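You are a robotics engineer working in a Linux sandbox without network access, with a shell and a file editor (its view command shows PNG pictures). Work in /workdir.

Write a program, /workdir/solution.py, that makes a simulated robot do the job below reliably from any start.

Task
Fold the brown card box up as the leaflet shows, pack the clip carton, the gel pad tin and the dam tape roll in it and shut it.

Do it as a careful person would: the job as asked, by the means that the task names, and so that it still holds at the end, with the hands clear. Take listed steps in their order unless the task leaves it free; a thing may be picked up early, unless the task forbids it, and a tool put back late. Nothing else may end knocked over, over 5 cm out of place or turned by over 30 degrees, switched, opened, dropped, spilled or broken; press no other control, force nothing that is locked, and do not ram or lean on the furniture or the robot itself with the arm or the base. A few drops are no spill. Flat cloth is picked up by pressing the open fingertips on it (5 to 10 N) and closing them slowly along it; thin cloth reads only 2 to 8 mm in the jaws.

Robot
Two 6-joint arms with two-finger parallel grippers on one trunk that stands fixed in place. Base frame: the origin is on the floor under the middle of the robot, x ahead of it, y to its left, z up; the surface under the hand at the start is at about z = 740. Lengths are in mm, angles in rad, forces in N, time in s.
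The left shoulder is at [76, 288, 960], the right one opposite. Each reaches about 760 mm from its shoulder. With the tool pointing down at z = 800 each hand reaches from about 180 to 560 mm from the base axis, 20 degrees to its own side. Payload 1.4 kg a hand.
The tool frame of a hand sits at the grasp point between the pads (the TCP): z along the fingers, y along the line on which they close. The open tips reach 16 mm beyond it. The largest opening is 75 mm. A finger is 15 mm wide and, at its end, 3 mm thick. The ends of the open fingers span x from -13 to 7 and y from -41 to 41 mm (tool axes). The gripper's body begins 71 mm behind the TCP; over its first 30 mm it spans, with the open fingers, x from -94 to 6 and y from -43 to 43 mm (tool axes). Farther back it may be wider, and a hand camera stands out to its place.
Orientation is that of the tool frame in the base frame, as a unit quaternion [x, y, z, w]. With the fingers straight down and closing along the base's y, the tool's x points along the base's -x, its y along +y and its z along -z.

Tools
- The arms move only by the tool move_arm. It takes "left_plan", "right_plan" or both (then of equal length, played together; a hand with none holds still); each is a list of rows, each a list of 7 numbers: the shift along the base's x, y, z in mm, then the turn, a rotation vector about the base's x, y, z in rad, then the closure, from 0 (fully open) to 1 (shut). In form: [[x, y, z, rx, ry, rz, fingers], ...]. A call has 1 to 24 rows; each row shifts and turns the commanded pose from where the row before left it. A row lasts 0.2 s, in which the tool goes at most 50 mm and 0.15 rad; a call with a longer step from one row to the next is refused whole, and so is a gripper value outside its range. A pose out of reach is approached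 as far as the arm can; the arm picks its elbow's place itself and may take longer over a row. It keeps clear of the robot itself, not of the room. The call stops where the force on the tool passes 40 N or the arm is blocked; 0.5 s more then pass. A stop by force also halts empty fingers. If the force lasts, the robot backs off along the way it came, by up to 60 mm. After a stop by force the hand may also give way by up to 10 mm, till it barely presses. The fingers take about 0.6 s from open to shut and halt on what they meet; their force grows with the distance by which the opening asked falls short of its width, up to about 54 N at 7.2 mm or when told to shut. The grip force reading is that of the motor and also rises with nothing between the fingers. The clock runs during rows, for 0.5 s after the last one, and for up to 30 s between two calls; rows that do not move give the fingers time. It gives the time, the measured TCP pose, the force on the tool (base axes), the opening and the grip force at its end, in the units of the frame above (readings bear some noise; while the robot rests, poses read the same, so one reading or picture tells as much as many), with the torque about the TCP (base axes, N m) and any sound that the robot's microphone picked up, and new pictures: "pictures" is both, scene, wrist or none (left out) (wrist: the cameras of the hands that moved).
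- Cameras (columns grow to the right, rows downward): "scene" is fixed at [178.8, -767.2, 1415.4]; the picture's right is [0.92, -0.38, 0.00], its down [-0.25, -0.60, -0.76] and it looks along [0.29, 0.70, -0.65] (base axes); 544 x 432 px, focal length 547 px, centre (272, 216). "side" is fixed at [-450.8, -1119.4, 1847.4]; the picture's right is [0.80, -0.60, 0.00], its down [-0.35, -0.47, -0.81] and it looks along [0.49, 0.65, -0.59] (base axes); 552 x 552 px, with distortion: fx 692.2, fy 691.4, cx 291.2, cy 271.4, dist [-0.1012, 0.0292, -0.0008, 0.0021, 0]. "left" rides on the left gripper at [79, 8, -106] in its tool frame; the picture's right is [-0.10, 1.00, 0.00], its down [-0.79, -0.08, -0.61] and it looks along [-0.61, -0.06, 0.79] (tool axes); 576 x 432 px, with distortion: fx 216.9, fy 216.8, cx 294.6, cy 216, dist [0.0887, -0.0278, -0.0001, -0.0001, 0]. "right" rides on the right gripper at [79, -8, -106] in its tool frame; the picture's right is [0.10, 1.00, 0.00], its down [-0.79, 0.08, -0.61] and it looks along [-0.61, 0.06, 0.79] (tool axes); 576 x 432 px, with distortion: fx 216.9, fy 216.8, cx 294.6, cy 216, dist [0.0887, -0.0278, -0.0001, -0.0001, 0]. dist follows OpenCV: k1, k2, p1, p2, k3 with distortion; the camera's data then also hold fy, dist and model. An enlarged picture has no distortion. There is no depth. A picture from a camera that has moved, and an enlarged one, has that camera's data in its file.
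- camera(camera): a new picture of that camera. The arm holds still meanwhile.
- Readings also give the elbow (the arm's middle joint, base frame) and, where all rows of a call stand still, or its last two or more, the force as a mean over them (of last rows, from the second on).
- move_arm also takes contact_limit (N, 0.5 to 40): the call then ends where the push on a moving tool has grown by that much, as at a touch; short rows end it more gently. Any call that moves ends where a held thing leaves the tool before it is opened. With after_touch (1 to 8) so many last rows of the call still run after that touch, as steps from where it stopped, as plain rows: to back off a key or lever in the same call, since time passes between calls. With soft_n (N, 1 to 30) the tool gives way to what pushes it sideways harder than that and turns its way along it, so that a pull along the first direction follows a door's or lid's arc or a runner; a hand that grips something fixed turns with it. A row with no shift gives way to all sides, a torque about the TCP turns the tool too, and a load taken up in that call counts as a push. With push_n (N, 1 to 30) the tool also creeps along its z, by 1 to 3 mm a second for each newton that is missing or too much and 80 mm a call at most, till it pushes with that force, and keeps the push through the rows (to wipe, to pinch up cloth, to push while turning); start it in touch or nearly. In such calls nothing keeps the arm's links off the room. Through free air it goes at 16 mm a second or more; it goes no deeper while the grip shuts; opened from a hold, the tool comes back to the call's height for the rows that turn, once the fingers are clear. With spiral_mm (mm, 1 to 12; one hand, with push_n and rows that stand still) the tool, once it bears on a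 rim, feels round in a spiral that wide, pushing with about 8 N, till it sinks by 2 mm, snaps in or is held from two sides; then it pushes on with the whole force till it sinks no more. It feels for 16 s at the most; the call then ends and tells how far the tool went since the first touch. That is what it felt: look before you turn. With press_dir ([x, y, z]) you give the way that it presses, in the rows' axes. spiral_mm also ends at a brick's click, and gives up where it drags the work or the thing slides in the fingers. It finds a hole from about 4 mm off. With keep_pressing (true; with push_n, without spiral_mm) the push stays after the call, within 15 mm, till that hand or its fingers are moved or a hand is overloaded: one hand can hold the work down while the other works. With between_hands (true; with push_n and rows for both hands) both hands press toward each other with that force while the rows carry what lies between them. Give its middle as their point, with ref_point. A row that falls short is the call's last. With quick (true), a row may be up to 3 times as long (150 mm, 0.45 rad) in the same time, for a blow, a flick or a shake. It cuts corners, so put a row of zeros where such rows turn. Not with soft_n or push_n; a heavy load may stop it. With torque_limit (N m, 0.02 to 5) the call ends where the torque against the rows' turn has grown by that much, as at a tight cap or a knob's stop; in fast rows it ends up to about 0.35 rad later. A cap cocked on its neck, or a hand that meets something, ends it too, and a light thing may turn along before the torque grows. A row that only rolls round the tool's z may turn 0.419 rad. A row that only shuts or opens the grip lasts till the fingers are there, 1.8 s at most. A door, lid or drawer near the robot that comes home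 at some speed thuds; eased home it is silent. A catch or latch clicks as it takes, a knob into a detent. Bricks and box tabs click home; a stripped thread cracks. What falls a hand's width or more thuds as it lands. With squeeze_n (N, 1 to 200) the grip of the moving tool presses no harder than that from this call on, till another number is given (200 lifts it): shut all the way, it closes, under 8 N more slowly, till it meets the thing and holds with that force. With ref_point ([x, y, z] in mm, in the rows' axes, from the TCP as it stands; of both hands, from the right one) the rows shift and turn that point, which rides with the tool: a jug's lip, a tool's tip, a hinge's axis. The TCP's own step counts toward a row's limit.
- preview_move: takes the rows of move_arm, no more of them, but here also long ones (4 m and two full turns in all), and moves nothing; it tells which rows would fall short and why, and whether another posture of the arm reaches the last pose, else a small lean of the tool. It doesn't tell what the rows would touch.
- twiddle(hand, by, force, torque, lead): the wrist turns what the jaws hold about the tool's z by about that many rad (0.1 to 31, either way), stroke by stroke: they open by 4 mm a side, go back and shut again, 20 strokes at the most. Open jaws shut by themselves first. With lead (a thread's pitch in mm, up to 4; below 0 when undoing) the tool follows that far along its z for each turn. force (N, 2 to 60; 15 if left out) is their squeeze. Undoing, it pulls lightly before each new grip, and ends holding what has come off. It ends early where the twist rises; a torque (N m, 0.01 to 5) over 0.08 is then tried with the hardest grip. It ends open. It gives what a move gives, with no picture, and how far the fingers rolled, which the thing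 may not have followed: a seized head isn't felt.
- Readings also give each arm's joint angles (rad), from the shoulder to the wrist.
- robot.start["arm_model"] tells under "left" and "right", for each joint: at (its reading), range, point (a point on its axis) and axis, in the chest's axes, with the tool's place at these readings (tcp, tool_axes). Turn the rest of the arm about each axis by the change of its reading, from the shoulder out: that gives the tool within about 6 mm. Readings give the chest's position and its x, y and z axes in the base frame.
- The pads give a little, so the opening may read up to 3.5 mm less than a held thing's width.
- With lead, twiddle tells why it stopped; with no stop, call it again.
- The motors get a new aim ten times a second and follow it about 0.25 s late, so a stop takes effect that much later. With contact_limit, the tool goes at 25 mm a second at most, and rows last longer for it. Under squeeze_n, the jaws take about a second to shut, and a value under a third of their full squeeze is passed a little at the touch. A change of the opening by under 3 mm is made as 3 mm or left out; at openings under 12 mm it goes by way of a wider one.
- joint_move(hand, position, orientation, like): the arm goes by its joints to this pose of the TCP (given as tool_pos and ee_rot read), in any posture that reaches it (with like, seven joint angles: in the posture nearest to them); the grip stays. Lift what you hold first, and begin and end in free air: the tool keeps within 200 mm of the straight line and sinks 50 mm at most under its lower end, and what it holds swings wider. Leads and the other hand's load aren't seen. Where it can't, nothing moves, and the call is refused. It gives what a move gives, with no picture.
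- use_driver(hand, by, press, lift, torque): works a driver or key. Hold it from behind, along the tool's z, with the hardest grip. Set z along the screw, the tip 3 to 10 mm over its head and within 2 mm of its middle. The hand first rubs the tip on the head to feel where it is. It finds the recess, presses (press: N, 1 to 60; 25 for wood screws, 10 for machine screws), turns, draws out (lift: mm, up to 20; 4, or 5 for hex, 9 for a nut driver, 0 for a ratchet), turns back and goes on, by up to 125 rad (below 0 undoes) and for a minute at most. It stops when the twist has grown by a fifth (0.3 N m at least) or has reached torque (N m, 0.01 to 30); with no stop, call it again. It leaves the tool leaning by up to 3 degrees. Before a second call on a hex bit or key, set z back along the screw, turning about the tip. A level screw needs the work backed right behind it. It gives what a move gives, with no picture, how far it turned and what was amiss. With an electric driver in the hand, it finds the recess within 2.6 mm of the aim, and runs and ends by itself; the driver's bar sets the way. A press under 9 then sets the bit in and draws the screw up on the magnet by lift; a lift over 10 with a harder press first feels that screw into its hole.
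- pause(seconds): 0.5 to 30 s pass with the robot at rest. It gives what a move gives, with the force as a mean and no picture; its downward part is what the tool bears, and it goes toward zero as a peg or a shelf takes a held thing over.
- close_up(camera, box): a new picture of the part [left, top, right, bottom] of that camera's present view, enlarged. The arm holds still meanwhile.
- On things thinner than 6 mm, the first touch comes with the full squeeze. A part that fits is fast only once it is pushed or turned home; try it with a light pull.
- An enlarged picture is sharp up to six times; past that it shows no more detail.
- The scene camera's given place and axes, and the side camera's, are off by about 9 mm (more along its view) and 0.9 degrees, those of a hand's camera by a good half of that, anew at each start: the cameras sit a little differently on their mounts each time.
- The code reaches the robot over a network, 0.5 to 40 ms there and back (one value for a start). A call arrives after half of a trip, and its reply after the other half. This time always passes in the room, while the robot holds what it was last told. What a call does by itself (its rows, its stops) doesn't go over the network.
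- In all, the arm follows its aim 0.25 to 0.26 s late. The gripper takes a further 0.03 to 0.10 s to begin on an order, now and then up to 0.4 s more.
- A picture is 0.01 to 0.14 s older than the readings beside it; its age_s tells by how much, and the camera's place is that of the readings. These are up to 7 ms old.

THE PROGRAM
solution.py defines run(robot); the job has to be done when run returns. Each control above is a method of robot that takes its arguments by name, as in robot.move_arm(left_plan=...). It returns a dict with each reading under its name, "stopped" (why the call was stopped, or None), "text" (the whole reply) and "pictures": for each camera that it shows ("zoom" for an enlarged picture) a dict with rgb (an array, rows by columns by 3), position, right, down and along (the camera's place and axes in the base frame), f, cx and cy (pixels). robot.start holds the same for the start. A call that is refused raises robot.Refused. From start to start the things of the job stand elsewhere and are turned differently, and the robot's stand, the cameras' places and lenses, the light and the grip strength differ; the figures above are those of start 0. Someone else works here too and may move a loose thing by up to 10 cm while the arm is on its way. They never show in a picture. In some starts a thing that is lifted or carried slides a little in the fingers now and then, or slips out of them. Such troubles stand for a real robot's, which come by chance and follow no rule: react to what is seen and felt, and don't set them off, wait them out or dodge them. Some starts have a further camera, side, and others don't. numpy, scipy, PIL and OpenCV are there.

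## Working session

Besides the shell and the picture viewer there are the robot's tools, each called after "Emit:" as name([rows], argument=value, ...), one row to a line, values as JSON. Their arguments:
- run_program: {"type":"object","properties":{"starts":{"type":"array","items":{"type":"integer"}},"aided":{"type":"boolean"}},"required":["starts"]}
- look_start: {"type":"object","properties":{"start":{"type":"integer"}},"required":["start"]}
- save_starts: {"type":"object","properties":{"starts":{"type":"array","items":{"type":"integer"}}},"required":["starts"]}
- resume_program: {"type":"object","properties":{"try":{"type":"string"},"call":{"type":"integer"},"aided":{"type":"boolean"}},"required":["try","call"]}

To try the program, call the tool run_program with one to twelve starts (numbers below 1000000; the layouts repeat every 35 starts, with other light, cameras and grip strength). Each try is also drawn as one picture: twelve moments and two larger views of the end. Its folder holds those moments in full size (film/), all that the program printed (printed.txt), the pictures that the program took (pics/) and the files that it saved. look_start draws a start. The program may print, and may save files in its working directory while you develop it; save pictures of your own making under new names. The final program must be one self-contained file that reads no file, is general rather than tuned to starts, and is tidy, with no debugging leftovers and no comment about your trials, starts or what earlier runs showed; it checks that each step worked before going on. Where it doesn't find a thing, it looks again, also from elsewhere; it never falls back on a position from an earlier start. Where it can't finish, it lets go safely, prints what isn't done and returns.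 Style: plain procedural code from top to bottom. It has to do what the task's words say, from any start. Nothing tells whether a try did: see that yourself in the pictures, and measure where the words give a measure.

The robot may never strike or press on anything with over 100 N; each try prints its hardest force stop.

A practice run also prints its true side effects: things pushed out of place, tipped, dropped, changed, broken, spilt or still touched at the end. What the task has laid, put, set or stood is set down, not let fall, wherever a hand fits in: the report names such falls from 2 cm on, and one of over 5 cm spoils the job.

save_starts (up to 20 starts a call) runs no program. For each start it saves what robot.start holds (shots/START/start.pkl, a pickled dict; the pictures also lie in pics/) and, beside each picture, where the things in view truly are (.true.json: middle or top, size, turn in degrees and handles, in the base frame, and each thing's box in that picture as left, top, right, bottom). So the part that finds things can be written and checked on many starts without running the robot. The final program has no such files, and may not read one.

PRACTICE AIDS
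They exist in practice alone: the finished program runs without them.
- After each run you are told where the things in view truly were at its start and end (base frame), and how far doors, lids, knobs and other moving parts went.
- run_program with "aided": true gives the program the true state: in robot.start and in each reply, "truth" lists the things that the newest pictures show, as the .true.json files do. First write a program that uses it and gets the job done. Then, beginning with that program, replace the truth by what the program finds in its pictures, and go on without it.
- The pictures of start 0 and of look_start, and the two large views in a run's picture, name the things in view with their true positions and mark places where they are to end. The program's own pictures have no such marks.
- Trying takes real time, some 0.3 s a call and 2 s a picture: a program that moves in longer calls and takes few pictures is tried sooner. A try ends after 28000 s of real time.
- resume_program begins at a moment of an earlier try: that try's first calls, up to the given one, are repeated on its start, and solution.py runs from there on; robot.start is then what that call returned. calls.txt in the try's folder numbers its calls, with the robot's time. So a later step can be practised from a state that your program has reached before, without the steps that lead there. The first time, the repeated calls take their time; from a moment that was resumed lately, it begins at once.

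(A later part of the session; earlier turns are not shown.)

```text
truly, at the end (base frame, mm): brown card box middle [354.0, 6.0, 742.0], turned 1.0 degrees; clip carton middle [395.0, -406.0, 750.0], turned -75.0 degrees; brown card box inside top [354.0, 8.0, 743.0], turned 1.0 degrees; gel pad tin middle [498.0, -403.0, 749.0], turned 139.0 degrees; dam tape roll middle [257.0, 340.0, 749.0], turned -87.0 degrees; brown card box lid flap middle [351.0, 272.0, 742.0], turned to 0.4 degrees (shut 90.0, open 0.0); brown card box wall top middle [354.0, -60.0, 791.0], turned to 90.3 degrees (shut 90.0, open 0.0); brown card box front wall middle [354.0, -63.0, 766.0], turned to 89.4 degrees (shut 90.0, open 0.0); brown card box left front ear middle [298.0, -60.0, 765.0], turned to 89.6 degrees (shut 90.0, open 0.0); brown card box inner wall middle [354.0, -56.0, 766.0], turned to 88.9 degrees (shut 90.0, open 0.0); brown card box lid middle [352.0, 189.0, 742.0], turned to -0.1 degrees (shut 90.0, open 0.0); brown card box left lid wing middle [252.0, 191.0, 742.0], turned to 0.4 degrees (shut 90.0, open 0.0); brown card box right front ear middle [412.0, -59.0, 766.0], turned to 89.6 degrees (shut 90.0, open 0.0); brown card box right lid wing middle [452.0, 192.0, 742.0], turned to 0.4 degrees (shut 90.0, open 0.0); brown card box left side middle [268.0, 5.0, 766.0], turned to 91.5 degrees (shut 90.0, open 0.0); brown card box back wall middle [353.0, 100.0, 742.0], turned to 0.0 degrees (shut 90.0, open 0.0)
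truly, parts that move: brown card box left back ear turns from 90 (shut) to 0 (open) degrees: 0 at the start, -12.8 to 153.5 on the way, 90.8 at the end; brown card box left side turns from 90 (shut) to 0 (open) degrees: -0 at the start, -0 to 140.7 on the way, 91.5 at the end; brown card box back wall turns from 90 (shut) to 0 (open) degrees: -0 at the start, -0.3 to 1.9 on the way, 0 at the end; brown card box left lid wing turns from 90 (shut) to 0 (open) degrees: 0 at the start, 0 to 0.5 on the way, 0.4 at the end; brown card box inner wall turns from 90 (shut) to 0 (open) degrees: 0 at the start, 0 to 108 on the way, 88.9 at the end; brown card box wall top turns from 90 (shut) to 0 (open) degrees: -0 at the start, -0.5 to 98.7 on the way, 90.3 at the end; brown card box left front ear turns from 90 (shut) to 0 (open) degrees: -0 at the start, -12.9 to 154.3 on the way, 89.6 at the end; brown card box front wall turns from 90 (shut) to 0 (open) degrees: -0 at the start, -1.5 to 91.3 on the way, 89.4 at the end

start 84: the program ran to its end; ended at 786 s after 285 calls; force stops 0; side effects: none; picture: runs/117_start84/film.png
truly, at the start (base frame, mm): brown card box middle [460.0, 130.0, 741.0], turned -118.0 degrees; clip carton middle [472.0, -173.0, 750.0], turned -13.0 degrees; brown card box inside top [461.0, 129.0, 743.0], turned -118.0 degrees; gel pad tin middle [486.0, -73.0, 749.0], turned -130.0 degrees; dam tape roll middle [595.0, 521.0, 749.0], turned 22.0 degrees; brown card box inner wall middle [328.0, 200.0, 741.0], turned to -0.0 degrees (shut 90.0, open 0.0); brown card box wall top middle [352.0, 187.0, 741.0], turned to -0.0 degrees (shut 90.0, open 0.0); brown card box front wall middle [377.0, 174.0, 741.0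], turned to -0.0 degrees (shut 90.0, open 0.0); brown card box left front ear middle [428.0, 273.0, 741.0], turned to -0.0 degrees (shut 90.0, open 0.0); brown card box right front ear middle [324.0, 77.0, 741.0], turned to -0.0 degrees (shut 90.0, open 0.0); brown card box left side middle [512.0, 228.0, 741.0], turned to 0.0 degrees (shut 90.0, open 0.0); brown card box right side middle [407.0, 32.0, 741.0], turned to 0.0 degrees (shut 90.0, open 0.0); brown card box back wall middle [542.0, 86.0, 741.0], turned to -0.0 degrees (shut 90.0, open 0.0); brown card box left back ear middle [594.0, 184.0, 741.0], turned to 0.0 degrees (shut 90.0, open 0.0); brown card box right back ear middle [490.0, -12.0, 741.0], turned to 0.0 degrees (shut 90.0, open 0.0)
truly, at the end (base frame, mm): brown card box middle [422.0, 8.0, 741.0], turned 3.0 degrees; clip carton middle [418.0, -406.0, 750.0], turned -15.0 degrees; brown card box inside top [422.0, 9.0, 743.0], turned 3.0 degrees; gel pad tin middle [521.0, -404.0, 749.0], turned -145.0 degrees; dam tape roll middle [595.0, 521.0, 749.0], turned 22.0 degrees; brown card box lid flap middle [409.0, 273.0, 742.0], turned to 0.2 degrees (shut 90.0, open 0.0); brown card box wall top middle [425.0, -58.0, 791.0], turned to 90.4 degrees (shut 90.0, open 0.0); brown card box left front ear middle [369.0, -61.0, 765.0], turned to 89.6 degrees (shut 90.0, open 0.0); brown card box front wall middle [426.0, -62.0, 766.0], turned to 89.4 degrees (shut 90.0, open 0.0); brown card box inner wall middle [425.0, -55.0, 766.0], turned to 88.8 degrees (shut 90.0, open 0.0); brown card box lid middle [413.0, 190.0, 742.0], turned to -0.1 degrees (shut 90.0, open 0.0); brown card box left lid wing middle [313.0, 188.0, 742.0], turned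 to 0.3 degrees (shut 90.0, open 0.0); brown card box right front ear middle [483.0, -55.0, 766.0], turned to 89.6 degrees (shut 90.0, open 0.0); brown card box right lid wing middle [514.0, 198.0, 742.0], turned to 0.4 degrees (shut 90.0, open 0.0); brown card box left side middle [337.0, 3.0, 766.0], turned to 91.5 degrees (shut 90.0, open 0.0); brown card box back wall middle [418.0, 101.0, 742.0], turned to 0.0 degrees (shut 90.0, open 0.0)
truly, parts that move: brown card box inner wall turns from 90 (shut) to 0 (open) degrees: -0 at the start, -0 to 110.4 on the way, 88.8 at the end; brown card box wall top turns from 90 (shut) to 0 (open) degrees: -0 at the start, -0.2 to 98.3 on the way, 90.4 at the end; brown card box front wall turns from 90 (shut) to 0 (open) degrees: -0 at the start, -1.8 to 90.9 on the way, 89.4 at the end; brown card box left front ear turns from 90 (shut) to 0 (open) degrees: -0 at the start, -9 to 154.1 on the way, 89.6 at the end; brown card box right front ear turns from 90 (shut) to 0 (open) degrees: -0 at the start, -9.2 to 153.6 on the way, 89.6 at the end; brown card box left side turns from 90 (shut) to 0 (open) degrees: 0 at the start, 0 to 138.9 on the way, 91.5 at the end; brown card box right side turns from 90 (shut) to 0 (open) degrees: 0 at the start, 0 to 139 on the way, 89.2 at the end; brown card box back wall turns from 90 (shut) to 0 (open) degrees: -0 at the start, -1.4 to 2 on the way, 0 at the end

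start 82: the program ran to its end; ended at 763 s after 281 calls; force stops 0; side effects: none; picture: runs/117_start82/film.png
truly, at the start (base frame, mm): brown card box middle [316.0, -39.0, 741.0], turned -86.0 degrees; clip carton middle [433.0, -305.0, 750.0], turned 31.0 degrees; brown card box inside top [318.0, -39.0, 743.0], turned -86.0 degrees; gel pad tin middle [323.0, -341.0, 749.0], turned -97.0 degrees; dam tape roll middle [405.0, 160.0, 749.0], turned -166.0 degrees; brown card box right side middle [324.0, -150.0, 741.0], turned to 0.0 degrees (shut 90.0, open 0.0); brown card box left side middle [308.0, 72.0, 741.0], turned to 0.0 degrees (shut 90.0, open 0.0); brown card box left front ear middle [214.0, 65.0, 741.0], turned to -0.0 degrees (shut 90.0, open 0.0); brown card box right back ear middle [417.0, -143.0, 741.0], turned to 0.0 degrees (shut 90.0, open 0.0); brown card box front wall middle [223.0, -46.0, 741.0], turned to -0.0 degrees (shut 90.0, open 0.0); brown card box right front ear middle [229.0, -157.0, 741.0], turned to -0.0 degrees (shut 90.0, open 0.0); brown card box wall top middle [195.0, -48.0, 741.0], turned to -0.0 degrees (shut 90.0, open 0.0); brown card box inner wall middle [168.0, -50.0, 741.0], turned to -0.0 degrees (shut 90.0, open 0.0); brown card box left back ear middle [401.0, 78.0, 741.0], turned to 0.0 degrees (shut 90.0, open 0.0); brown card box back wall middle [410.0, -33.0, 741.0], turned to -0.0 degrees (shut 90.0, open 0.0); brown card box right lid wing middle [508.0, -126.0, 741.0], turned to 0.0 degrees (shut 90.0, open 0.0)
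truly, at the end (base frame, mm): brown card box middle [365.0, 3.0, 742.0], turned 1.0 degrees; clip carton middle [400.0, -409.0, 750.0], turned 31.0 degrees; brown card box inside top [365.0, 5.0, 743.0], turned 1.0 degrees; gel pad tin middle [295.0, -408.0, 749.0], turned -97.0 degrees; dam tape roll middle [397.0, 351.0, 749.0], turned -164.0 degrees; brown card box lid flap middle [360.0, 269.0, 742.0], turned to 0.2 degrees (shut 90.0, open 0.0); brown card box wall top middle [366.0, -63.0, 790.0], turned to 90.7 degrees (shut 90.0, open 0.0); brown card box left front ear middle [309.0, -64.0, 765.0], turned to 89.6 degrees (shut 90.0, open 0.0); brown card box front wall middle [366.0, -66.0, 766.0], turned to 89.4 degrees (shut 90.0, open 0.0); brown card box inner wall middle [366.0, -59.0, 766.0], turned to 88.5 degrees (shut 90.0, open 0.0); brown card box lid middle [362.0, 185.0, 742.0], turned to -0.0 degrees (shut 90.0, open 0.0); brown card box left lid wing middle [261.0, 187.0, 742.0], turned to 0.3 degrees (shut 90.0, open 0.0); brown card box right front ear middle [423.0, -62.0, 766.0], turned to 89.6 degrees (shut 90.0, open 0.0); brown card box right lid wing middle [462.0, 190.0, 742.0], turned to 0.8 degrees (shut 90.0, open 0.0); brown card box left side middle [279.0, 2.0, 766.0], turned to 91.5 degrees (shut 90.0, open 0.0); brown card box back wall middle [363.0, 97.0, 742.0], turned to 0.0 degrees (shut 90.0, open 0.0)
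truly, parts that move: brown card box right side turns from 90 (shut) to 0 (open) degrees: 0 at the start, 0 to 140.7 on the way, 89.2 at the end; brown card box left side turns from 90 (shut) to 0 (open) degrees: 0 at the start, 0 to 139.8 on the way, 91.5 at the end; brown card box left front ear turns from 90 (shut) to 0 (open) degrees: -0 at the start, -10.8 to 154.1 on the way, 89.6 at the end; brown card box right back ear turns from 90 (shut) to 0 (open) degrees: 0 at the start, -12.8 to 154.7 on the way, 91.4 at the end; brown card box front wall turns from 90 (shut) to 0 (open) degrees: -0 at the start, -2.4 to 91.2 on the way, 89.4 at the end; brown card box right front ear turns from 90 (shut) to 0 (open) degrees: -0 at the start, -12.9 to 154.9 on the way, 89.6 at the end; brown card box wall top turns from 90 (shut) to 0 (open) degrees: -0 at the start, -0.1 to 98.6 on the way, 90.7 at the end; brown card box inner wall turns from 90 (shut) to 0 (open) degrees: -0 at the start, -0 to 110.3 on the way, 88.5 at the end

start 32: the program ran to its end; ended at 842 s after 314 calls; force stops 0; side effects: none; picture: runs/117_start32/film.png
truly, at the start (base frame, mm): brown card box middle [445.0, 45.0, 741.0], turned 105.0 degrees; clip carton middle [453.0, -304.0, 750.0], turned -77.0 degrees; brown card box inside top [443.0, 45.0, 743.0], turned 105.0 degrees; gel pad tin middle [433.0, -171.0, 749.0], turned 62.0 degrees; dam tape roll middle [485.0, 322.0, 749.0], turned 157.0 degrees; brown card box right back ear middle [325.0, 128.0, 741.0], turned to 0.0 degrees (shut 90.0, open 0.0); brown card box right side middle [415.0, 153.0, 741.0], turned to 0.0 degrees (shut 90.0, open 0.0); brown card box left lid wing middle [292.0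, -100.0, 741.0], turned to 0.0 degrees (shut 90.0, open 0.0); brown card box left back ear middle [384.0, -86.0, 741.0], turned to 0.0 degrees (shut 90.0, open 0.0); brown card box right lid wing middle [239.0, 93.0, 741.0], turned to 0.0 degrees (shut 90.0, open 0.0); brown card box back wall middle [354.0, 21.0, 741.0], turned to -0.0 degrees (shut 90.0, open 0.0); brown card box right front ear middle [507.0, 177.0, 741.0], turned to -0.0 degrees (shut 90.0, open 0.0); brown card box left side middle [474.0, -62.0, 741.0], turned to -0.0 degrees (shut 90.0, open 0.0); brown card box lid middle [269.0, -3.0, 741.0], turned to -0.0 degrees (shut 90.0, open 0.0); brown card box front wall middle [535.0, 70.0, 741.0], turned to -0.0 degrees (shut 90.0, open 0.0); brown card box wall top middle [562.0, 77.0, 741.0], turned to -0.0 degrees (shut 90.0, open 0.0)
truly, at the end (base frame, mm): brown card box middle [351.0, 6.0, 742.0], turned -1.0 degrees; clip carton middle [429.0, -415.0, 750.0], turned -77.0 degrees; brown card box inside top [351.0, 8.0, 743.0], turned -1.0 degrees; gel pad tin middle [324.0, -413.0, 749.0], turned 62.0 degrees; dam tape roll middle [437.0, 345.0, 749.0], turned 156.0 degrees; brown card box lid flap middle [357.0, 273.0, 742.0], turned to 0.4 degrees (shut 90.0, open 0.0); brown card box wall top middle [350.0, -60.0, 791.0], turned to 89.8 degrees (shut 90.0, open 0.0); brown card box front wall middle [350.0, -63.0, 766.0], turned to 89.4 degrees (shut 90.0, open 0.0); brown card box left front ear middle [293.0, -58.0, 766.0], turned to 89.6 degrees (shut 90.0, open 0.0); brown card box inner wall middle [350.0, -56.0, 766.0], turned to 89.4 degrees (shut 90.0, open 0.0); brown card box lid middle [355.0, 189.0, 742.0], turned to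 -0.0 degrees (shut 90.0, open 0.0); brown card box left lid wing middle [255.0, 194.0, 742.0], turned to 0.5 degrees (shut 90.0, open 0.0); brown card box right front ear middle [407.0, -61.0, 766.0], turned to 89.6 degrees (shut 90.0, open 0.0); brown card box right lid wing middle [455.0, 190.0, 742.0], turned to 0.5 degrees (shut 90.0, open 0.0); brown card box left side middle [265.0, 8.0, 766.0], turned to 90.7 degrees (shut 90.0, open 0.0); brown card box back wall middle [353.0, 100.0, 742.0], turned to -0.1 degrees (shut 90.0, open 0.0)
truly, parts that move: brown card box right back ear turns from 90 (shut) to 0 (open) degrees: 0 at the start, -13.1 to 153.5 on the way, 90.7 at the end; brown card box right side turns from 90 (shut) to 0 (open) degrees: 0 at the start, 0 to 140.8 on the way, 89.2 at the end; brown card box left lid wing turns from 90 (shut) to 0 (open) degrees: 0 at the start, -0.2 to 0.6 on the way, 0.5 at the end; brown card box left back ear turns from 90 (shut) to 0 (open) degrees: 0 at the start, -8.4 to 154.1 on the way, 91.1 at the end; brown card box right lid wing turns from 90 (shut) to 0 (open) degrees: 0 at the start, 0 to 0.6 on the way, 0.5 at the end; brown card box back wall turns from 90 (shut) to 0 (open) degrees: -0 at the start, -0.9 to 2.1 on the way, -0.1 at the end; brown card box right front ear turns from 90 (shut) to 0 (open) degrees: -0 at the start, -13.1 to 154.7 on the way, 89.6 at the end; brown card box left side turns from 90 (shut) to 0 (open) degrees: -0 at the start, -0 to 138.6 on the way, 90.7 at the end

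start 219: the program ran to its end; ended at 750 s after 275 calls; force stops 1, the hardest at 40 N; side effects: none; picture: runs/117_start219/film.png
truly, at the start (base frame, mm): brown card box middle [475.0, -27.0, 741.0], turned -26.0 degrees; clip carton middle [362.0, -280.0, 750.0], turned -78.0 degrees; brown card box inside top [476.0, -26.0, 743.0], turned -26.0 degrees; gel pad tin middle [541.0, -247.0, 749.0], turned -145.0 degrees; dam tape roll middle [461.0, 353.0, 749.0], turned -136.0 degrees; brown card box inner wall middle [410.0, -161.0, 741.0], turned to 0.0 degrees (shut 90.0, open 0.0); brown card box left back ear middle [417.0, 106.0, 741.0], turned to 0.0 degrees (shut 90.0, open 0.0); brown card box wall top middle [422.0, -136.0, 741.0], turned to -0.0 degrees (shut 90.0, open 0.0); brown card box left side middle [375.0, 22.0, 741.0], turned to -0.0 degrees (shut 90.0, open 0.0); brown card box front wall middle [434.0, -111.0, 741.0], turned to -0.0 degrees (shut 90.0, open 0.0); brown card box left front ear middle [334.0, -63.0, 741.0], turned to -0.0 degrees (shut 90.0, open 0.0); brown card box left lid wing middle [467.0, 183.0, 741.0], turned to 0.0 degrees (shut 90.0, open 0.0); brown card box right front ear middle [533.0, -161.0, 741.0], turned to -0.0 degrees (shut 90.0, open 0.0); brown card box back wall middle [517.0, 57.0, 741.0], turned to -0.0 degrees (shut 90.0, open 0.0); brown card box lid middle [556.0, 137.0, 741.0], turned to -0.0 degrees (shut 90.0, open 0.0); brown card box right side middle [575.0, -76.0, 741.0], turned to -0.0 degrees (shut 90.0, open 0.0)
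truly, at the end (base frame, mm): brown card box middle [357.0, 8.0, 742.0], turned 1.0 degrees; clip carton middle [396.0, -411.0, 750.0], turned -75.0 degrees; brown card box inside top [357.0, 9.0, 743.0], turned 1.0 degrees; gel pad tin middle [500.0, -413.0, 749.0], turned -174.0 degrees; dam tape roll middle [461.0, 353.0, 749.0], turned -136.0 degrees; brown card box lid flap middle [354.0, 274.0, 742.0], turned to 0.3 degrees (shut 90.0, open 0.0); brown card box wall top middle [358.0, -58.0, 791.0], turned to 90.4 degrees (shut 90.0, open 0.0); brown card box front wall middle [358.0, -62.0, 766.0], turned to 89.4 degrees (shut 90.0, open 0.0); brown card box left front ear middle [301.0, -59.0, 765.0], turned to 89.6 degrees (shut 90.0, open 0.0); brown card box inner wall middle [357.0, -55.0, 766.0], turned to 88.8 degrees (shut 90.0, open 0.0); brown card box lid middle [355.0, 190.0, 742.0], turned to -0.1 degrees (shut 90.0, open 0.0); brown card box left lid wing middle [254.0, 192.0, 742.0], turned to 0.3 degrees (shut 90.0, open 0.0); brown card box right front ear middle [415.0, -58.0, 766.0], turned to 89.6 degrees (shut 90.0, open 0.0); brown card box right lid wing middle [455.0, 194.0, 742.0], turned to 0.3 degrees (shut 90.0, open 0.0); brown card box left side middle [271.0, 7.0, 766.0], turned to 91.5 degrees (shut 90.0, open 0.0); brown card box back wall middle [356.0, 101.0, 742.0], turned to -0.0 degrees (shut 90.0, open 0.0)
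truly, parts that move: brown card box inner wall turns from 90 (shut) to 0 (open) degrees: 0 at the start, 0 to 108.4 on the way, 88.8 at the end; brown card box left back ear turns from 90 (shut) to 0 (open) degrees: 0 at the start, -8 to 153.5 on the way, 90.8 at the end; brown card box wall top turns from 90 (shut) to 0 (open) degrees: -0 at the start, -0.4 to 98.5 on the way, 90.4 at the end; brown card box left side turns from 90 (shut) to 0 (open) degrees: -0 at the start, -0 to 138.4 on the way, 91.5 at the end; brown card box front wall turns from 90 (shut) to 0 (open) degrees: -0 at the start, -1.3 to 90.7 on the way, 89.4 at the end; brown card box left front ear turns from 90 (shut) to 0 (open) degrees: -0 at the start, -8 to 154 on the way, 89.6 at the end; brown card box left lid wing turns from 90 (shut) to 0 (open) degrees: 0 at the start, 0 to 0.3 on the way, 0.3 at the end; brown card box right front ear turns from 90 (shut) to 0 (open) degrees: -0 at the start, -12.7 to 153.9 on the way, 89.6 at the end

start 308: the program ran to its end; ended at 751 s after 273 calls; force stops 0; side effects: none; picture: runs/117_start308/film.png
truly, at the start (base frame, mm): brown card box middle [470.0, -60.0, 741.0], turned -176.0 degrees; clip carton middle [251.0, -397.0, 750.0], turned 49.0 degrees; brown card box inside top [470.0, -62.0, 743.0], turned -176.0 degrees; gel pad tin middle [416.0, -415.0, 749.0], turned 79.0 degrees; dam tape roll middle [508.0, 177.0, 749.0], turned -170.0 degrees; brown card box right front ear middle [352.0, 27.0, 741.0], turned to -0.0 degrees (shut 90.0, open 0.0); brown card box right lid wing middle [383.0, -252.0, 741.0], turned to 0.0 degrees (shut 90.0, open 0.0); brown card box right back ear middle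 [366.0, -161.0, 741.0], turned to 0.0 degrees (shut 90.0, open 0.0); brown card box right side middle [359.0, -68.0, 741.0], turned to -0.0 degrees (shut 90.0, open 0.0); brown card box lid middle [483.0, -242.0, 741.0], turned to -0.0 degrees (shut 90.0, open 0.0); brown card box front wall middle [463.0, 34.0, 741.0], turned to -0.0 degrees (shut 90.0, open 0.0); brown card box wall top middle [461.0, 61.0, 741.0], turned to -0.0 degrees (shut 90.0, open 0.0); brown card box inner wall middle [459.0, 89.0, 741.0], turned to 0.0 degrees (shut 90.0, open 0.0); brown card box lid flap middle [489.0, -325.0, 741.0], turned to 0.0 degrees (shut 90.0, open 0.0); brown card box back wall middle [477.0, -153.0, 741.0], turned to -0.0 degrees (shut 90.0, open 0.0); brown card box left lid wing middle [583.0, -237.0, 741.0], turned to 0.0 degrees (shut 90.0, open 0.0)
truly, at the end (base frame, mm): brown card box middle [374.0, 6.0, 741.0], turned 0.0 degrees; clip carton middle [251.0, -397.0, 750.0], turned 49.0 degrees; brown card box inside top [374.0, 8.0, 743.0], turned 0.0 degrees; gel pad tin middle [416.0, -415.0, 749.0], turned 79.0 degrees; dam tape roll middle [448.0, 353.0, 749.0], turned -170.0 degrees; brown card box lid flap middle [375.0, 272.0, 742.0], turned to 0.4 degrees (shut 90.0, open 0.0); brown card box wall top middle [374.0, -60.0, 791.0], turned to 89.5 degrees (shut 90.0, open 0.0); brown card box front wall middle [374.0, -63.0, 766.0], turned to 89.4 degrees (shut 90.0, open 0.0); brown card box left front ear middle [317.0, -60.0, 766.0], turned to 89.6 degrees (shut 90.0, open 0.0); brown card box inner wall middle [374.0, -56.0, 766.0], turned to 89.6 degrees (shut 90.0, open 0.0); brown card box lid middle [374.0, 188.0, 742.0], turned to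 -0.0 degrees (shut 90.0, open 0.0); brown card box left lid wing middle [274.0, 192.0, 742.0], turned to 0.4 degrees (shut 90.0, open 0.0); brown card box right front ear middle [432.0, -60.0, 766.0], turned to 89.6 degrees (shut 90.0, open 0.0); brown card box right lid wing middle [475.0, 191.0, 742.0], turned to 0.9 degrees (shut 90.0, open 0.0); brown card box left side middle [288.0, 6.0, 766.0], turned to 89.8 degrees (shut 90.0, open 0.0); brown card box back wall middle [374.0, 100.0, 742.0], turned to 0.0 degrees (shut 90.0, open 0.0)
truly, parts that move: brown card box right front ear turns from 90 (shut) to 0 (open) degrees: -0 at the start, -9.7 to 151.6 on the way, 89.6 at the end; brown card box right lid wing turns from 90 (shut) to 0 (open) degrees: 0 at the start, 0 to 1.2 on the way, 0.9 at the end; brown card box right back ear turns from 90 (shut) to 0 (open) degrees: 0 at the start, -9.7 to 152.7 on the way, 90.2 at the end; brown card box right side turns from 90 (shut) to 0 (open) degrees: -0 at the start, -0 to 139.2 on the way, 89.2 at the end; brown card box lid turns from 90 (shut) to 0 (open) degrees: -0 at the start, -0.2 to 0.7 on the way, -0 at the end; brown card box front wall turns from 90 (shut) to 0 (open) degrees: -0 at the start, -1.7 to 91.2 on the way, 89.4 at the end; brown card box wall top turns from 90 (shut) to 0 (open) degrees: -0 at the start, -0.4 to 98.9 on the way, 89.5 at the end; brown card box inner wall turns from 90 (shut) to 0 (open) degrees: 0 at the start, 0 to 110.6 on the way, 89.6 at the end

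start 114: the program ran to its end; ended at 754 s after 275 calls; force stops 0; side effects: none; picture: runs/117_start114/film.png
truly, at the start (base frame, mm): brown card box middle [475.0, -27.0, 741.0], turned -26.0 degrees; clip carton middle [362.0, -280.0, 750.0], turned -78.0 degrees; brown card box inside top [476.0, -26.0, 743.0], turned -26.0 degrees; gel pad tin middle [541.0, -247.0, 749.0], turned -145.0 degrees; dam tape roll middle [461.0, 353.0, 749.0], turned -136.0 degrees; brown card box inner wall middle [410.0, -161.0, 741.0], turned to 0.0 degrees (shut 90.0, open 0.0); brown card box wall top middle [422.0, -136.0, 741.0], turned to -0.0 degrees (shut 90.0, open 0.0); brown card box front wall middle [434.0, -111.0, 741.0], turned to -0.0 degrees (shut 90.0, open 0.0); brown card box left back ear middle [417.0, 106.0, 741.0], turned to 0.0 degrees (shut 90.0, open 0.0); brown card box left side middle [375.0, 22.0, 741.0], turned to -0.0 degrees (shut 90.0, open 0.0); brown card box left front ear middle [334.0, -63.0, 741.0], turned to -0.0 degrees (shut 90.0, open 0.0); brown card box left lid wing middle [467.0, 183.0, 741.0], turned to 0.0 degrees (shut 90.0, open 0.0); brown card box right front ear middle [533.0, -161.0, 741.0], turned to -0.0 degrees (shut 90.0, open 0.0); brown card box back wall middle [517.0, 57.0, 741.0], turned to -0.0 degrees (shut 90.0, open 0.0); brown card box lid middle [556.0, 137.0, 741.0], turned to -0.0 degrees (shut 90.0, open 0.0); brown card box right side middle [575.0, -76.0, 741.0], turned to -0.0 degrees (shut 90.0, open 0.0)
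truly, at the end (base frame, mm): brown card box middle [357.0, 9.0, 742.0], turned -1.0 degrees; clip carton middle [396.0, -411.0, 750.0], turned -75.0 degrees; brown card box inside top [357.0, 10.0, 743.0], turned -1.0 degrees; gel pad tin middle [500.0, -412.0, 749.0], turned -173.0 degrees; dam tape roll middle [461.0, 353.0, 749.0], turned -136.0 degrees; brown card box lid flap middle [360.0, 275.0, 742.0], turned to 0.3 degrees (shut 90.0, open 0.0); brown card box wall top middle [356.0, -58.0, 791.0], turned to 89.3 degrees (shut 90.0, open 0.0); brown card box front wall middle [356.0, -61.0, 766.0], turned to 89.4 degrees (shut 90.0, open 0.0); brown card box left front ear middle [300.0, -57.0, 765.0], turned to 89.6 degrees (shut 90.0, open 0.0); brown card box inner wall middle [356.0, -54.0, 766.0], turned to 89.8 degrees (shut 90.0, open 0.0); brown card box lid middle [359.0, 191.0, 742.0], turned to -0.1 degrees (shut 90.0, open 0.0); brown card box right front ear middle [414.0, -58.0, 766.0], turned to 89.6 degrees (shut 90.0, open 0.0); brown card box left lid wing middle [259.0, 195.0, 742.0], turned to 0.2 degrees (shut 90.0, open 0.0); brown card box right lid wing middle [459.0, 193.0, 742.0], turned to 0.4 degrees (shut 90.0, open 0.0); brown card box left side middle [271.0, 9.0, 766.0], turned to 91.5 degrees (shut 90.0, open 0.0); brown card box back wall middle [358.0, 102.0, 742.0], turned to 0.0 degrees (shut 90.0, open 0.0)
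truly, parts that move: brown card box inner wall turns from 90 (shut) to 0 (open) degrees: 0 at the start, 0 to 108.7 on the way, 89.8 at the end; brown card box wall top turns from 90 (shut) to 0 (open) degrees: -0 at the start, -0.5 to 98.5 on the way, 89.3 at the end; brown card box front wall turns from 90 (shut) to 0 (open) degrees: -0 at the start, -1.9 to 90.7 on the way, 89.4 at the end; brown card box left back ear turns from 90 (shut) to 0 (open) degrees: 0 at the start, -9 to 152.6 on the way, 90.2 at the end; brown card box left side turns from 90 (shut) to 0 (open) degrees: -0 at the start, -0 to 138.9 on the way, 91.5 at the end; brown card box left front ear turns from 90 (shut) to 0 (open) degrees: -0 at the start, -9 to 153.4 on the way, 89.6 at the end; brown card box left lid wing turns from 90 (shut) to 0 (open) degrees: 0 at the start, 0 to 0.3 on the way, 0.2 at the end; brown card box right front ear turns from 90 (shut) to 0 (open) degrees: -0 at the start, -9.2 to 151.2 on the way, 89.6 at the end
```

```bash
cd /workdir && ls && python sm.py 117 | head -60 && grep -n "SLIPS" -B3 -A3 q5.py | head -60
```

```text
G.py
aid.py
an1.py
an2.py
an3.py
an4.py
an5.py
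b.sh
cal.pkl
dev.py
diff1.py
diff2.py
dry.py
dry2.py
dv.py
e4.py
final_v1.py
final_v2.py
final_v3.py
final_v4.py
layouts.pkl
lib0.py
lib_box.py
lib_ik.py
lib_mv.py
lint.py
mk.sh
o0.txt
o1.txt
obs.py
old
p1.py
p2.py
p3.py
p4.py
p5.py
pics
q1.py
q2.py
q3.py
q4.py
q5.py
q6.py
q7.py
q8.py
runs
sheet.py
shots
sm.py
sol_old.py
solution.py
start0
t.py
t10.py
t11.py
t12.py
t13.py
t14.py
t15.py
t20.py
t21.py
t22.py
t23.py
t24.py
t25.py
t26.py
t30.py
t31.py
t32.py
t33.py
t34.py
t35.py
t36.py
t37.py
t38.pkl
t38.py
t39.py
t40.py
t41.py
t5.py
t6.py
t7.py
t8.py
t9.py
v1.png
v2
v2.png
v3
v4
vd.py
vi.py
vo.py
vt.py
vt2.py
x.py
x1.py
x2.py
x3.py
x4.py
x5.py
== 117_start114 15 steps; last: press_tabs front wall | seen #21 0.84 359 10 0.1 wt=90 iw=90 | err 0.5 0.8 0.8

== 117_start219 15 steps; last: press_tabs front wall | seen #21 0.89 357 10 1.3 wt=90 iw=90 | err 0.1 0.3 0.5
  STOP 96 pry_up:1415 stopped in row 13 (left hand): the force on the tool passed its limit at 40 N 
== 117_start23 16 steps; last: press_tabs front wall | seen #24 0.89 364 6 -0.1 wt=90 iw=90 | err 0.8 0.6 -0.4

== 117_start231 14 steps; last: press_tabs front wall | seen #20 0.92 365 10 0.5 wt=90 iw=90 | err 0.9 0.4 0.3

== 117_start25 16 steps; last: press_tabs front wall | seen #24 0.78 357 6 0.3 fw=90 wt=90 iw=90 | err 0.5 -0.9 0.1

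== 117_start286 17 steps; last: press_tabs front wall | seen #25 0.80 353 2 0.2 wt=90 iw=90 | err 0.2 -0.4 0.2
  STOP 186 grip_card:1290 stopped in row 1 (right hand): the force on the tool passed its limit at 40 N 
  again 193 fold_ear left back ear after: seen #19 0.86 357 1 0.2 lbe=3 | err 1.1 -0.2 0.2
== 117_start295 15 steps; last: press_tabs front wall | seen #21 0.87 364 5 0.3 wt=90 iw=90 | err 1.4 0.1 -0.3

== 117_start303 16 steps; last: press_tabs front wall | seen #24 0.90 356 8 -0.9 wt=90 iw=90 | err 1.4 0.2 -0.4

== 117_start308 15 steps; last: press_tabs front wall | seen #20 0.87 363 6 -0.4 wt=90 iw=90 | err 0.7 -0.5 -0.4
  35 slide_blank [338. 0. -90: seen #6 0.12 323 21 -89.2  | err -32.9 -12.4 16.5
== 117_start32 18 steps; last: press_tabs front wall | seen #28 0.89 353 13 -0.5 wt=90 iw=90 | err 0.5 0.0 0.6
  67 slide_blank [338. 0. -90: seen #12 0.05 362 67 -137.9  | err -6.1 -36.1 29.4
  79 slide_blank [338. 0. -90: seen #14 0.08 324 -8 -92.6  | err -41.3 -80.5 35.0
== 117_start82 15 steps; last: press_tabs front wall | seen #23 0.89 370 5 0.7 wt=90 iw=90 | err 1.4 0.3 -0.1

== 117_start84 16 steps; last: press_tabs front wall | seen #22 0.87 425 4 2.5 wt=90 iw=90 | err 0.9 -1.2 -0.5

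259-
260-# ---------------------------------------------------------------- the front wall
261-
262:SLIPS = 5  # how often the springy inner wall may snap away from the fingers in one move
263-
264-
265-def fork(x, z, lean, opening, inward, down):
--
272-    """Take a hand through some forks, adding to their inward and downward forces as it falls short."""
273-    extra = np.zeros(2)
274-    for x, z, lean, opening, *push in forks:
275:        move({hand: fork(x, z, lean, opening, *(push + extra))}, speed=30, slipping=SLIPS)
276-        extra = np.clip(extra + np.multiply(gain, local_place(hand)[::2] - [x, z]), -5, 4)
277-
278-
--
332-
333-    Leaning out lifts the tabs over the base to their slots, and leaning in pushes them down there until they click."""
334-    shut = dict(grip=1)
335:    move({hand: fork(-7, 13, 0, 8, 2, 2) | shut}, hold=7, slipping=SLIPS)
336-    if read_width(hand) < 5:
337-        raise Trouble('the jaws did not get both walls')
338-    for lean, down in (5, 0), (0, 4), (-6, 8), (-12, 10), (0, 4), (9, 0), (0, 4), (-8, 10), (-16, 14):
339-        if S['clicks'] < 2:
340:            move({hand: fork(-7, 17 - down / 2, lean, 8, 1.5, down) | shut}, hold=3, slipping=SLIPS)
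341:    move({hand: [way(force=np.zeros(3), grip=closure(14), seconds=0.6), fork(-10, 18, 0, 14, 0, 0)]}, slipping=SLIPS)
342-
343-
344-def roll_front(name):
```

```bash
cd /workdir && ./mk.sh q1.py q2.py q3.py q4.py q7.py q8.py q5.py q6.py && python lint.py | grep -v "^shadow\|^unused local"; python -c "import solution" && cp solution.py final_v5.py && mkdir -p v5 && cp q?.py v5/ && diff final_v4.py final_v5.py; wc solution.py
```

```text
unused globals {'run'}
dups set()
long [] blank3 [] trailing []
S keys ['arm', 'axes', 'base', 'box', 'busy', 'cal', 'cams', 'clicks', 'edge', 'lens', 'locked', 'origin', 'reply', 'robot', 'scene', 'spots', 'things', 'tips', 'views']
longest [(23, 'begin'), (25, 'find_tips'), (25, 'sample'), (27, 'fold_ear'), (28, 'carry'), (29, 'align'), (30, 'raise_front'), (44, 'refine')]
1474a1475,1477
> SLIPS = 5  # how often the springy inner wall may snap away from the fingers in one move
> 
> 
1485c1488
<         move({hand: fork(x, z, lean, opening, *(push + extra))}, speed=30, slipping=2)
---
>         move({hand: fork(x, z, lean, opening, *(push + extra))}, speed=30, slipping=SLIPS)
1541c1544,1546
<     """Close the jaws on both walls, which takes the tabs to their slots, and press down until these click."""
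---
>     """Close the jaws on both walls and rock them.
> 
>     Leaning out lifts the tabs over the base to their slots, and leaning in pushes them down there until they click."""
1543c1548
<     move({hand: fork(-7, 13, 0, 8, 2, 2) | shut}, hold=7, slipping=2)
---
>     move({hand: fork(-7, 13, 0, 8, 2, 2) | shut}, hold=7, slipping=SLIPS)
1546c1551
<     for squeeze in (18, 24, 24):
---
>     for lean, down in (5, 0), (0, 4), (-6, 8), (-12, 10), (0, 4), (9, 0), (0, 4), (-8, 10), (-16, 14):
1548,1553c1553,1554
<             move({hand: way(force=np.zeros(3))}, slipping=2)
<             move({hand: [fork(-9.5, z, 0, 12.5, 2, 0) for z in (local_place(hand)[2], 16)]}, slipping=2, squeeze_n=200)
<             move({hand: fork(-7, 16, 0, 8, 2, 2) | shut}, hold=4, slipping=2, squeeze_n=squeeze)
<         for force in (10, 17, 23):
<             if S['clicks'] < 2 and local_place(hand)[2] > 5:
<                 move({hand: fork(-7, 10, 0, 8, 0, force) | shut}, slipping=2)
---
>             move({hand: fork(-7, 17 - down / 2, lean, 8, 1.5, down) | shut}, hold=3, slipping=SLIPS)
>     move({hand: [way(force=np.zeros(3), grip=closure(14), seconds=0.6), fork(-10, 18, 0, 14, 0, 0)]}, slipping=SLIPS)
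  2117  13946 101406 solution.py
```

Emit:
run_program(starts=[317,319,322,324,326,328,331,334,336,339,342,344])

```text
start 317: the program ran to its end; ended at 1181 s after 415 calls; force stops 0; side effects: none; picture: runs/118_start317/film.png
truly, at the start (base frame, mm): brown card box middle [410.0, 40.0, 741.0], turned -60.0 degrees; clip carton middle [284.0, -246.0, 750.0], turned -103.0 degrees; brown card box inside top [412.0, 41.0, 743.0], turned -60.0 degrees; gel pad tin middle [396.0, -265.0, 749.0], turned -176.0 degrees; dam tape roll middle [381.0, 395.0, 749.0], turned 132.0 degrees; brown card box left side middle [354.0, 136.0, 741.0], turned to -0.0 degrees (shut 90.0, open 0.0); brown card box left front ear middle [272.0, 89.0, 741.0], turned to -0.0 degrees (shut 90.0, open 0.0); brown card box right front ear middle [383.0, -104.0, 741.0], turned to -0.0 degrees (shut 90.0, open 0.0); brown card box inner wall middle [281.0, -35.0, 741.0], turned to 0.0 degrees (shut 90.0, open 0.0); brown card box wall top middle [305.0, -21.0, 741.0], turned to -0.0 degrees (shut 90.0, open 0.0); brown card box left back ear middle [435.0, 183.0, 741.0], turned to 0.0 degrees (shut 90.0, open 0.0); brown card box front wall middle [329.0, -7.0, 741.0], turned to -0.0 degrees (shut 90.0, open 0.0); brown card box right side middle [466.0, -56.0, 741.0], turned to -0.0 degrees (shut 90.0, open 0.0); brown card box back wall middle [491.0, 87.0, 741.0], turned to -0.0 degrees (shut 90.0, open 0.0); brown card box left lid wing middle [520.0, 220.0, 741.0], turned to 0.0 degrees (shut 90.0, open 0.0); brown card box lid middle [568.0, 131.0, 741.0], turned to -0.0 degrees (shut 90.0, open 0.0)
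truly, at the end (base frame, mm): brown card box middle [387.0, -26.0, 741.0], turned -1.0 degrees; clip carton middle [431.0, -26.0, 753.0], turned -91.0 degrees; brown card box inside top [387.0, -24.0, 743.0], turned -1.0 degrees; dam tape roll middle [338.0, -44.0, 752.0], turned 130.0 degrees; brown card box left front ear middle [329.0, -91.0, 766.0], turned to 89.6 degrees (shut 90.0, open 0.0); brown card box wall top middle [386.0, -92.0, 791.0], turned to 90.5 degrees (shut 90.0, open 0.0); brown card box front wall middle [386.0, -95.0, 766.0], turned to 89.4 degrees (shut 90.0, open 0.0); brown card box inner wall middle [386.0, -88.0, 766.0], turned to 88.6 degrees (shut 90.0, open 0.0); brown card box lid flap middle [386.0, -84.0, 765.0], turned to 85.5 degrees (shut 90.0, open 0.0); brown card box right front ear middle [443.0, -93.0, 766.0], turned to 89.6 degrees (shut 90.0, open 0.0); brown card box left back ear middle [330.0, 41.0, 766.0], turned to 89.5 degrees (shut 90.0, open 0.0); brown card box back wall middle [389.0, 44.0, 766.0], turned to 87.9 degrees (shut 90.0, open 0.0); brown card box left side middle [301.0, -24.0, 766.0], turned to 90.1 degrees (shut 90.0, open 0.0); brown card box left lid wing middle [305.0, -19.0, 770.0], turned to 88.1 degrees (shut 90.0, open 0.0); brown card box lid middle [388.0, -19.0, 788.0], turned to 94.3 degrees (shut 90.0, open 0.0); brown card box right back ear middle [448.0, 39.0, 766.0], turned to 89.4 degrees (shut 90.0, open 0.0)
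truly, parts that move: brown card box left side turns from 90 (shut) to 0 (open) degrees: -0 at the start, -0 to 138.3 on the way, 90.1 at the end; brown card box left front ear turns from 90 (shut) to 0 (open) degrees: -0 at the start, -7.7 to 153.8 on the way, 89.6 at the end; brown card box right front ear turns from 90 (shut) to 0 (open) degrees: -0 at the start, -11.4 to 153.6 on the way, 89.6 at the end; brown card box inner wall turns from 90 (shut) to 0 (open) degrees: 0 at the start, 0 to 109.1 on the way, 88.6 at the end; brown card box wall top turns from 90 (shut) to 0 (open) degrees: -0 at the start, -0.1 to 98.2 on the way, 90.5 at the end; brown card box left back ear turns from 90 (shut) to 0 (open) degrees: 0 at the start, -7.7 to 154.2 on the way, 89.5 at the end; brown card box front wall turns from 90 (shut) to 0 (open) degrees: -0 at the start, -2.2 to 90.8 on the way, 89.4 at the end; brown card box right side turns from 90 (shut) to 0 (open) degrees: -0 at the start, -0.1 to 140.1 on the way, 89.6 at the end
The box is folded, packed and shut.

start 319: the program ran to its end; ended at 1319 s after 478 calls; force stops 0; side effects: none; picture: runs/118_start319/film.png
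truly, at the start (base frame, mm): brown card box middle [457.0, 44.0, 741.0], turned -97.0 degrees; clip carton middle [474.0, -180.0, 750.0], turned 127.0 degrees; brown card box inside top [459.0, 44.0, 743.0], turned -97.0 degrees; gel pad tin middle [388.0, -222.0, 749.0], turned 89.0 degrees; dam tape roll middle [564.0, 239.0, 749.0], turned 42.0 degrees; brown card box left front ear middle [376.0, 166.0, 741.0], turned to -0.0 degrees (shut 90.0, open 0.0); brown card box inner wall middle [309.0, 62.0, 741.0], turned to -0.0 degrees (shut 90.0, open 0.0); brown card box right front ear middle [350.0, -54.0, 741.0], turned to -0.0 degrees (shut 90.0, open 0.0); brown card box wall top middle [337.0, 59.0, 741.0], turned to -0.0 degrees (shut 90.0, open 0.0); brown card box front wall middle [364.0, 56.0, 741.0], turned to -0.0 degrees (shut 90.0, open 0.0); brown card box right side middle [444.0, -66.0, 741.0], turned to 0.0 degrees (shut 90.0, open 0.0); brown card box left side middle [471.0, 155.0, 741.0], turned to 0.0 degrees (shut 90.0, open 0.0); brown card box right back ear middle [537.0, -77.0, 741.0], turned to 0.0 degrees (shut 90.0, open 0.0); brown card box left back ear middle [563.0, 143.0, 741.0], turned to 0.0 degrees (shut 90.0, open 0.0); brown card box back wall middle [551.0, 33.0, 741.0], turned to -0.0 degrees (shut 90.0, open 0.0); brown card box right lid wing middle [629.0, -77.0, 741.0], turned to 0.0 degrees (shut 90.0, open 0.0)
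truly, at the end (base frame, mm): brown card box middle [393.0, -30.0, 741.0], turned -1.0 degrees; clip carton middle [439.0, -32.0, 753.0], turned -91.0 degrees; brown card box inside top [393.0, -28.0, 743.0], turned -1.0 degrees; gel pad tin middle [385.0, -6.0, 752.0], turned 133.0 degrees; dam tape roll middle [344.0, -52.0, 752.0], turned 46.0 degrees; brown card box left front ear middle [335.0, -95.0, 766.0], turned to 89.6 degrees (shut 90.0, open 0.0); brown card box wall top middle [392.0, -96.0, 791.0], turned to 89.6 degrees (shut 90.0, open 0.0); brown card box front wall middle [392.0, -99.0, 766.0], turned to 89.4 degrees (shut 90.0, open 0.0); brown card box inner wall middle [392.0, -92.0, 766.0], turned to 89.5 degrees (shut 90.0, open 0.0); brown card box lid flap middle [392.0, -88.0, 769.0], turned to 86.3 degrees (shut 90.0, open 0.0); brown card box right front ear middle [449.0, -96.0, 766.0], turned to 89.6 degrees (shut 90.0, open 0.0); brown card box left back ear middle [335.0, 37.0, 766.0], turned to 89.5 degrees (shut 90.0, open 0.0); brown card box back wall middle [393.0, 40.0, 766.0], turned to 87.5 degrees (shut 90.0, open 0.0); brown card box left side middle [306.0, -29.0, 766.0], turned to 90.7 degrees (shut 90.0, open 0.0); brown card box left lid wing middle [310.0, -25.0, 771.0], turned to 88.3 degrees (shut 90.0, open 0.0); brown card box lid middle [393.0, -23.0, 790.0], turned to 93.4 degrees (shut 90.0, open 0.0)
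truly, parts that move: brown card box left front ear turns from 90 (shut) to 0 (open) degrees: -0 at the start, -8.3 to 154.1 on the way, 89.6 at the end; brown card box inner wall turns from 90 (shut) to 0 (open) degrees: -0 at the start, -0 to 110.9 on the way, 89.5 at the end; brown card box right front ear turns from 90 (shut) to 0 (open) degrees: -0 at the start, -8.7 to 153.4 on the way, 89.6 at the end; brown card box wall top turns from 90 (shut) to 0 (open) degrees: -0 at the start, -0.5 to 98.4 on the way, 89.6 at the end; brown card box front wall turns from 90 (shut) to 0 (open) degrees: -0 at the start, -1.2 to 90.8 on the way, 89.4 at the end; brown card box right side turns from 90 (shut) to 0 (open) degrees: 0 at the start, -0.1 to 138.8 on the way, 89.3 at the end; brown card box left side turns from 90 (shut) to 0 (open) degrees: 0 at the start, 0 to 138.6 on the way, 90.7 at the end; brown card box right back ear turns from 90 (shut) to 0 (open) degrees: 0 at the start, -8.7 to 150.5 on the way, 89.4 at the end
Drawing back: the inner wall did not go down
The box is folded, packed and shut.

start 322: the program ran to its end; ended at 1294 s after 450 calls; force stops 0; side effects: none; picture: runs/118_start322/film.png
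truly, at the start (base frame, mm): brown card box middle [429.0, 87.0, 741.0], turned -108.0 degrees; clip carton middle [501.0, -140.0, 750.0], turned 42.0 degrees; brown card box inside top [431.0, 86.0, 743.0], turned -108.0 degrees; gel pad tin middle [424.0, -242.0, 749.0], turned -121.0 degrees; dam tape roll middle [474.0, 362.0, 749.0], turned 108.0 degrees; brown card box left front ear middle [374.0, 222.0, 741.0], turned to -0.0 degrees (shut 90.0, open 0.0); brown card box wall top middle [314.0, 124.0, 741.0], turned to -0.0 degrees (shut 90.0, open 0.0); brown card box inner wall middle [288.0, 133.0, 741.0], turned to -0.0 degrees (shut 90.0, open 0.0); brown card box front wall middle [340.0, 116.0, 741.0], turned to -0.0 degrees (shut 90.0, open 0.0); brown card box left side middle [464.0, 192.0, 741.0], turned to 0.0 degrees (shut 90.0, open 0.0); brown card box right front ear middle [304.0, 11.0, 741.0], turned to -0.0 degrees (shut 90.0, open 0.0); brown card box right side middle [395.0, -19.0, 741.0], turned to 0.0 degrees (shut 90.0, open 0.0); brown card box left back ear middle [552.0, 163.0, 741.0], turned to 0.0 degrees (shut 90.0, open 0.0); brown card box right back ear middle [483.0, -48.0, 741.0], turned to 0.0 degrees (shut 90.0, open 0.0); brown card box back wall middle [518.0, 57.0, 741.0], turned to -0.0 degrees (shut 90.0, open 0.0); brown card box right lid wing middle [574.0, -67.0, 741.0], turned to 0.0 degrees (shut 90.0, open 0.0)
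truly, at the end (base frame, mm): brown card box middle [370.0, -21.0, 741.0], turned -1.0 degrees; clip carton middle [416.0, -19.0, 753.0], turned 89.0 degrees; brown card box inside top [370.0, -19.0, 743.0], turned -1.0 degrees; gel pad tin middle [363.0, 4.0, 752.0], turned -76.0 degrees; dam tape roll middle [320.0, -41.0, 752.0], turned 107.0 degrees; brown card box left front ear middle [312.0, -86.0, 766.0], turned to 89.6 degrees (shut 90.0, open 0.0); brown card box wall top middle [369.0, -87.0, 791.0], turned to 90.3 degrees (shut 90.0, open 0.0); brown card box front wall middle [369.0, -90.0, 766.0], turned to 89.4 degrees (shut 90.0, open 0.0); brown card box inner wall middle [369.0, -83.0, 766.0], turned to 88.9 degrees (shut 90.0, open 0.0); brown card box lid flap middle [369.0, -79.0, 770.0], turned to 86.7 degrees (shut 90.0, open 0.0); brown card box right front ear middle [426.0, -88.0, 766.0], turned to 89.6 degrees (shut 90.0, open 0.0); brown card box left back ear middle [313.0, 46.0, 766.0], turned to 89.5 degrees (shut 90.0, open 0.0); brown card box back wall middle [371.0, 49.0, 766.0], turned to 87.4 degrees (shut 90.0, open 0.0); brown card box left side middle [284.0, -19.0, 766.0], turned to 90.8 degrees (shut 90.0, open 0.0); brown card box left lid wing middle [288.0, -15.0, 772.0], turned to 88.8 degrees (shut 90.0, open 0.0); brown card box lid middle [370.0, -14.0, 790.0], turned to 92.9 degrees (shut 90.0, open 0.0)
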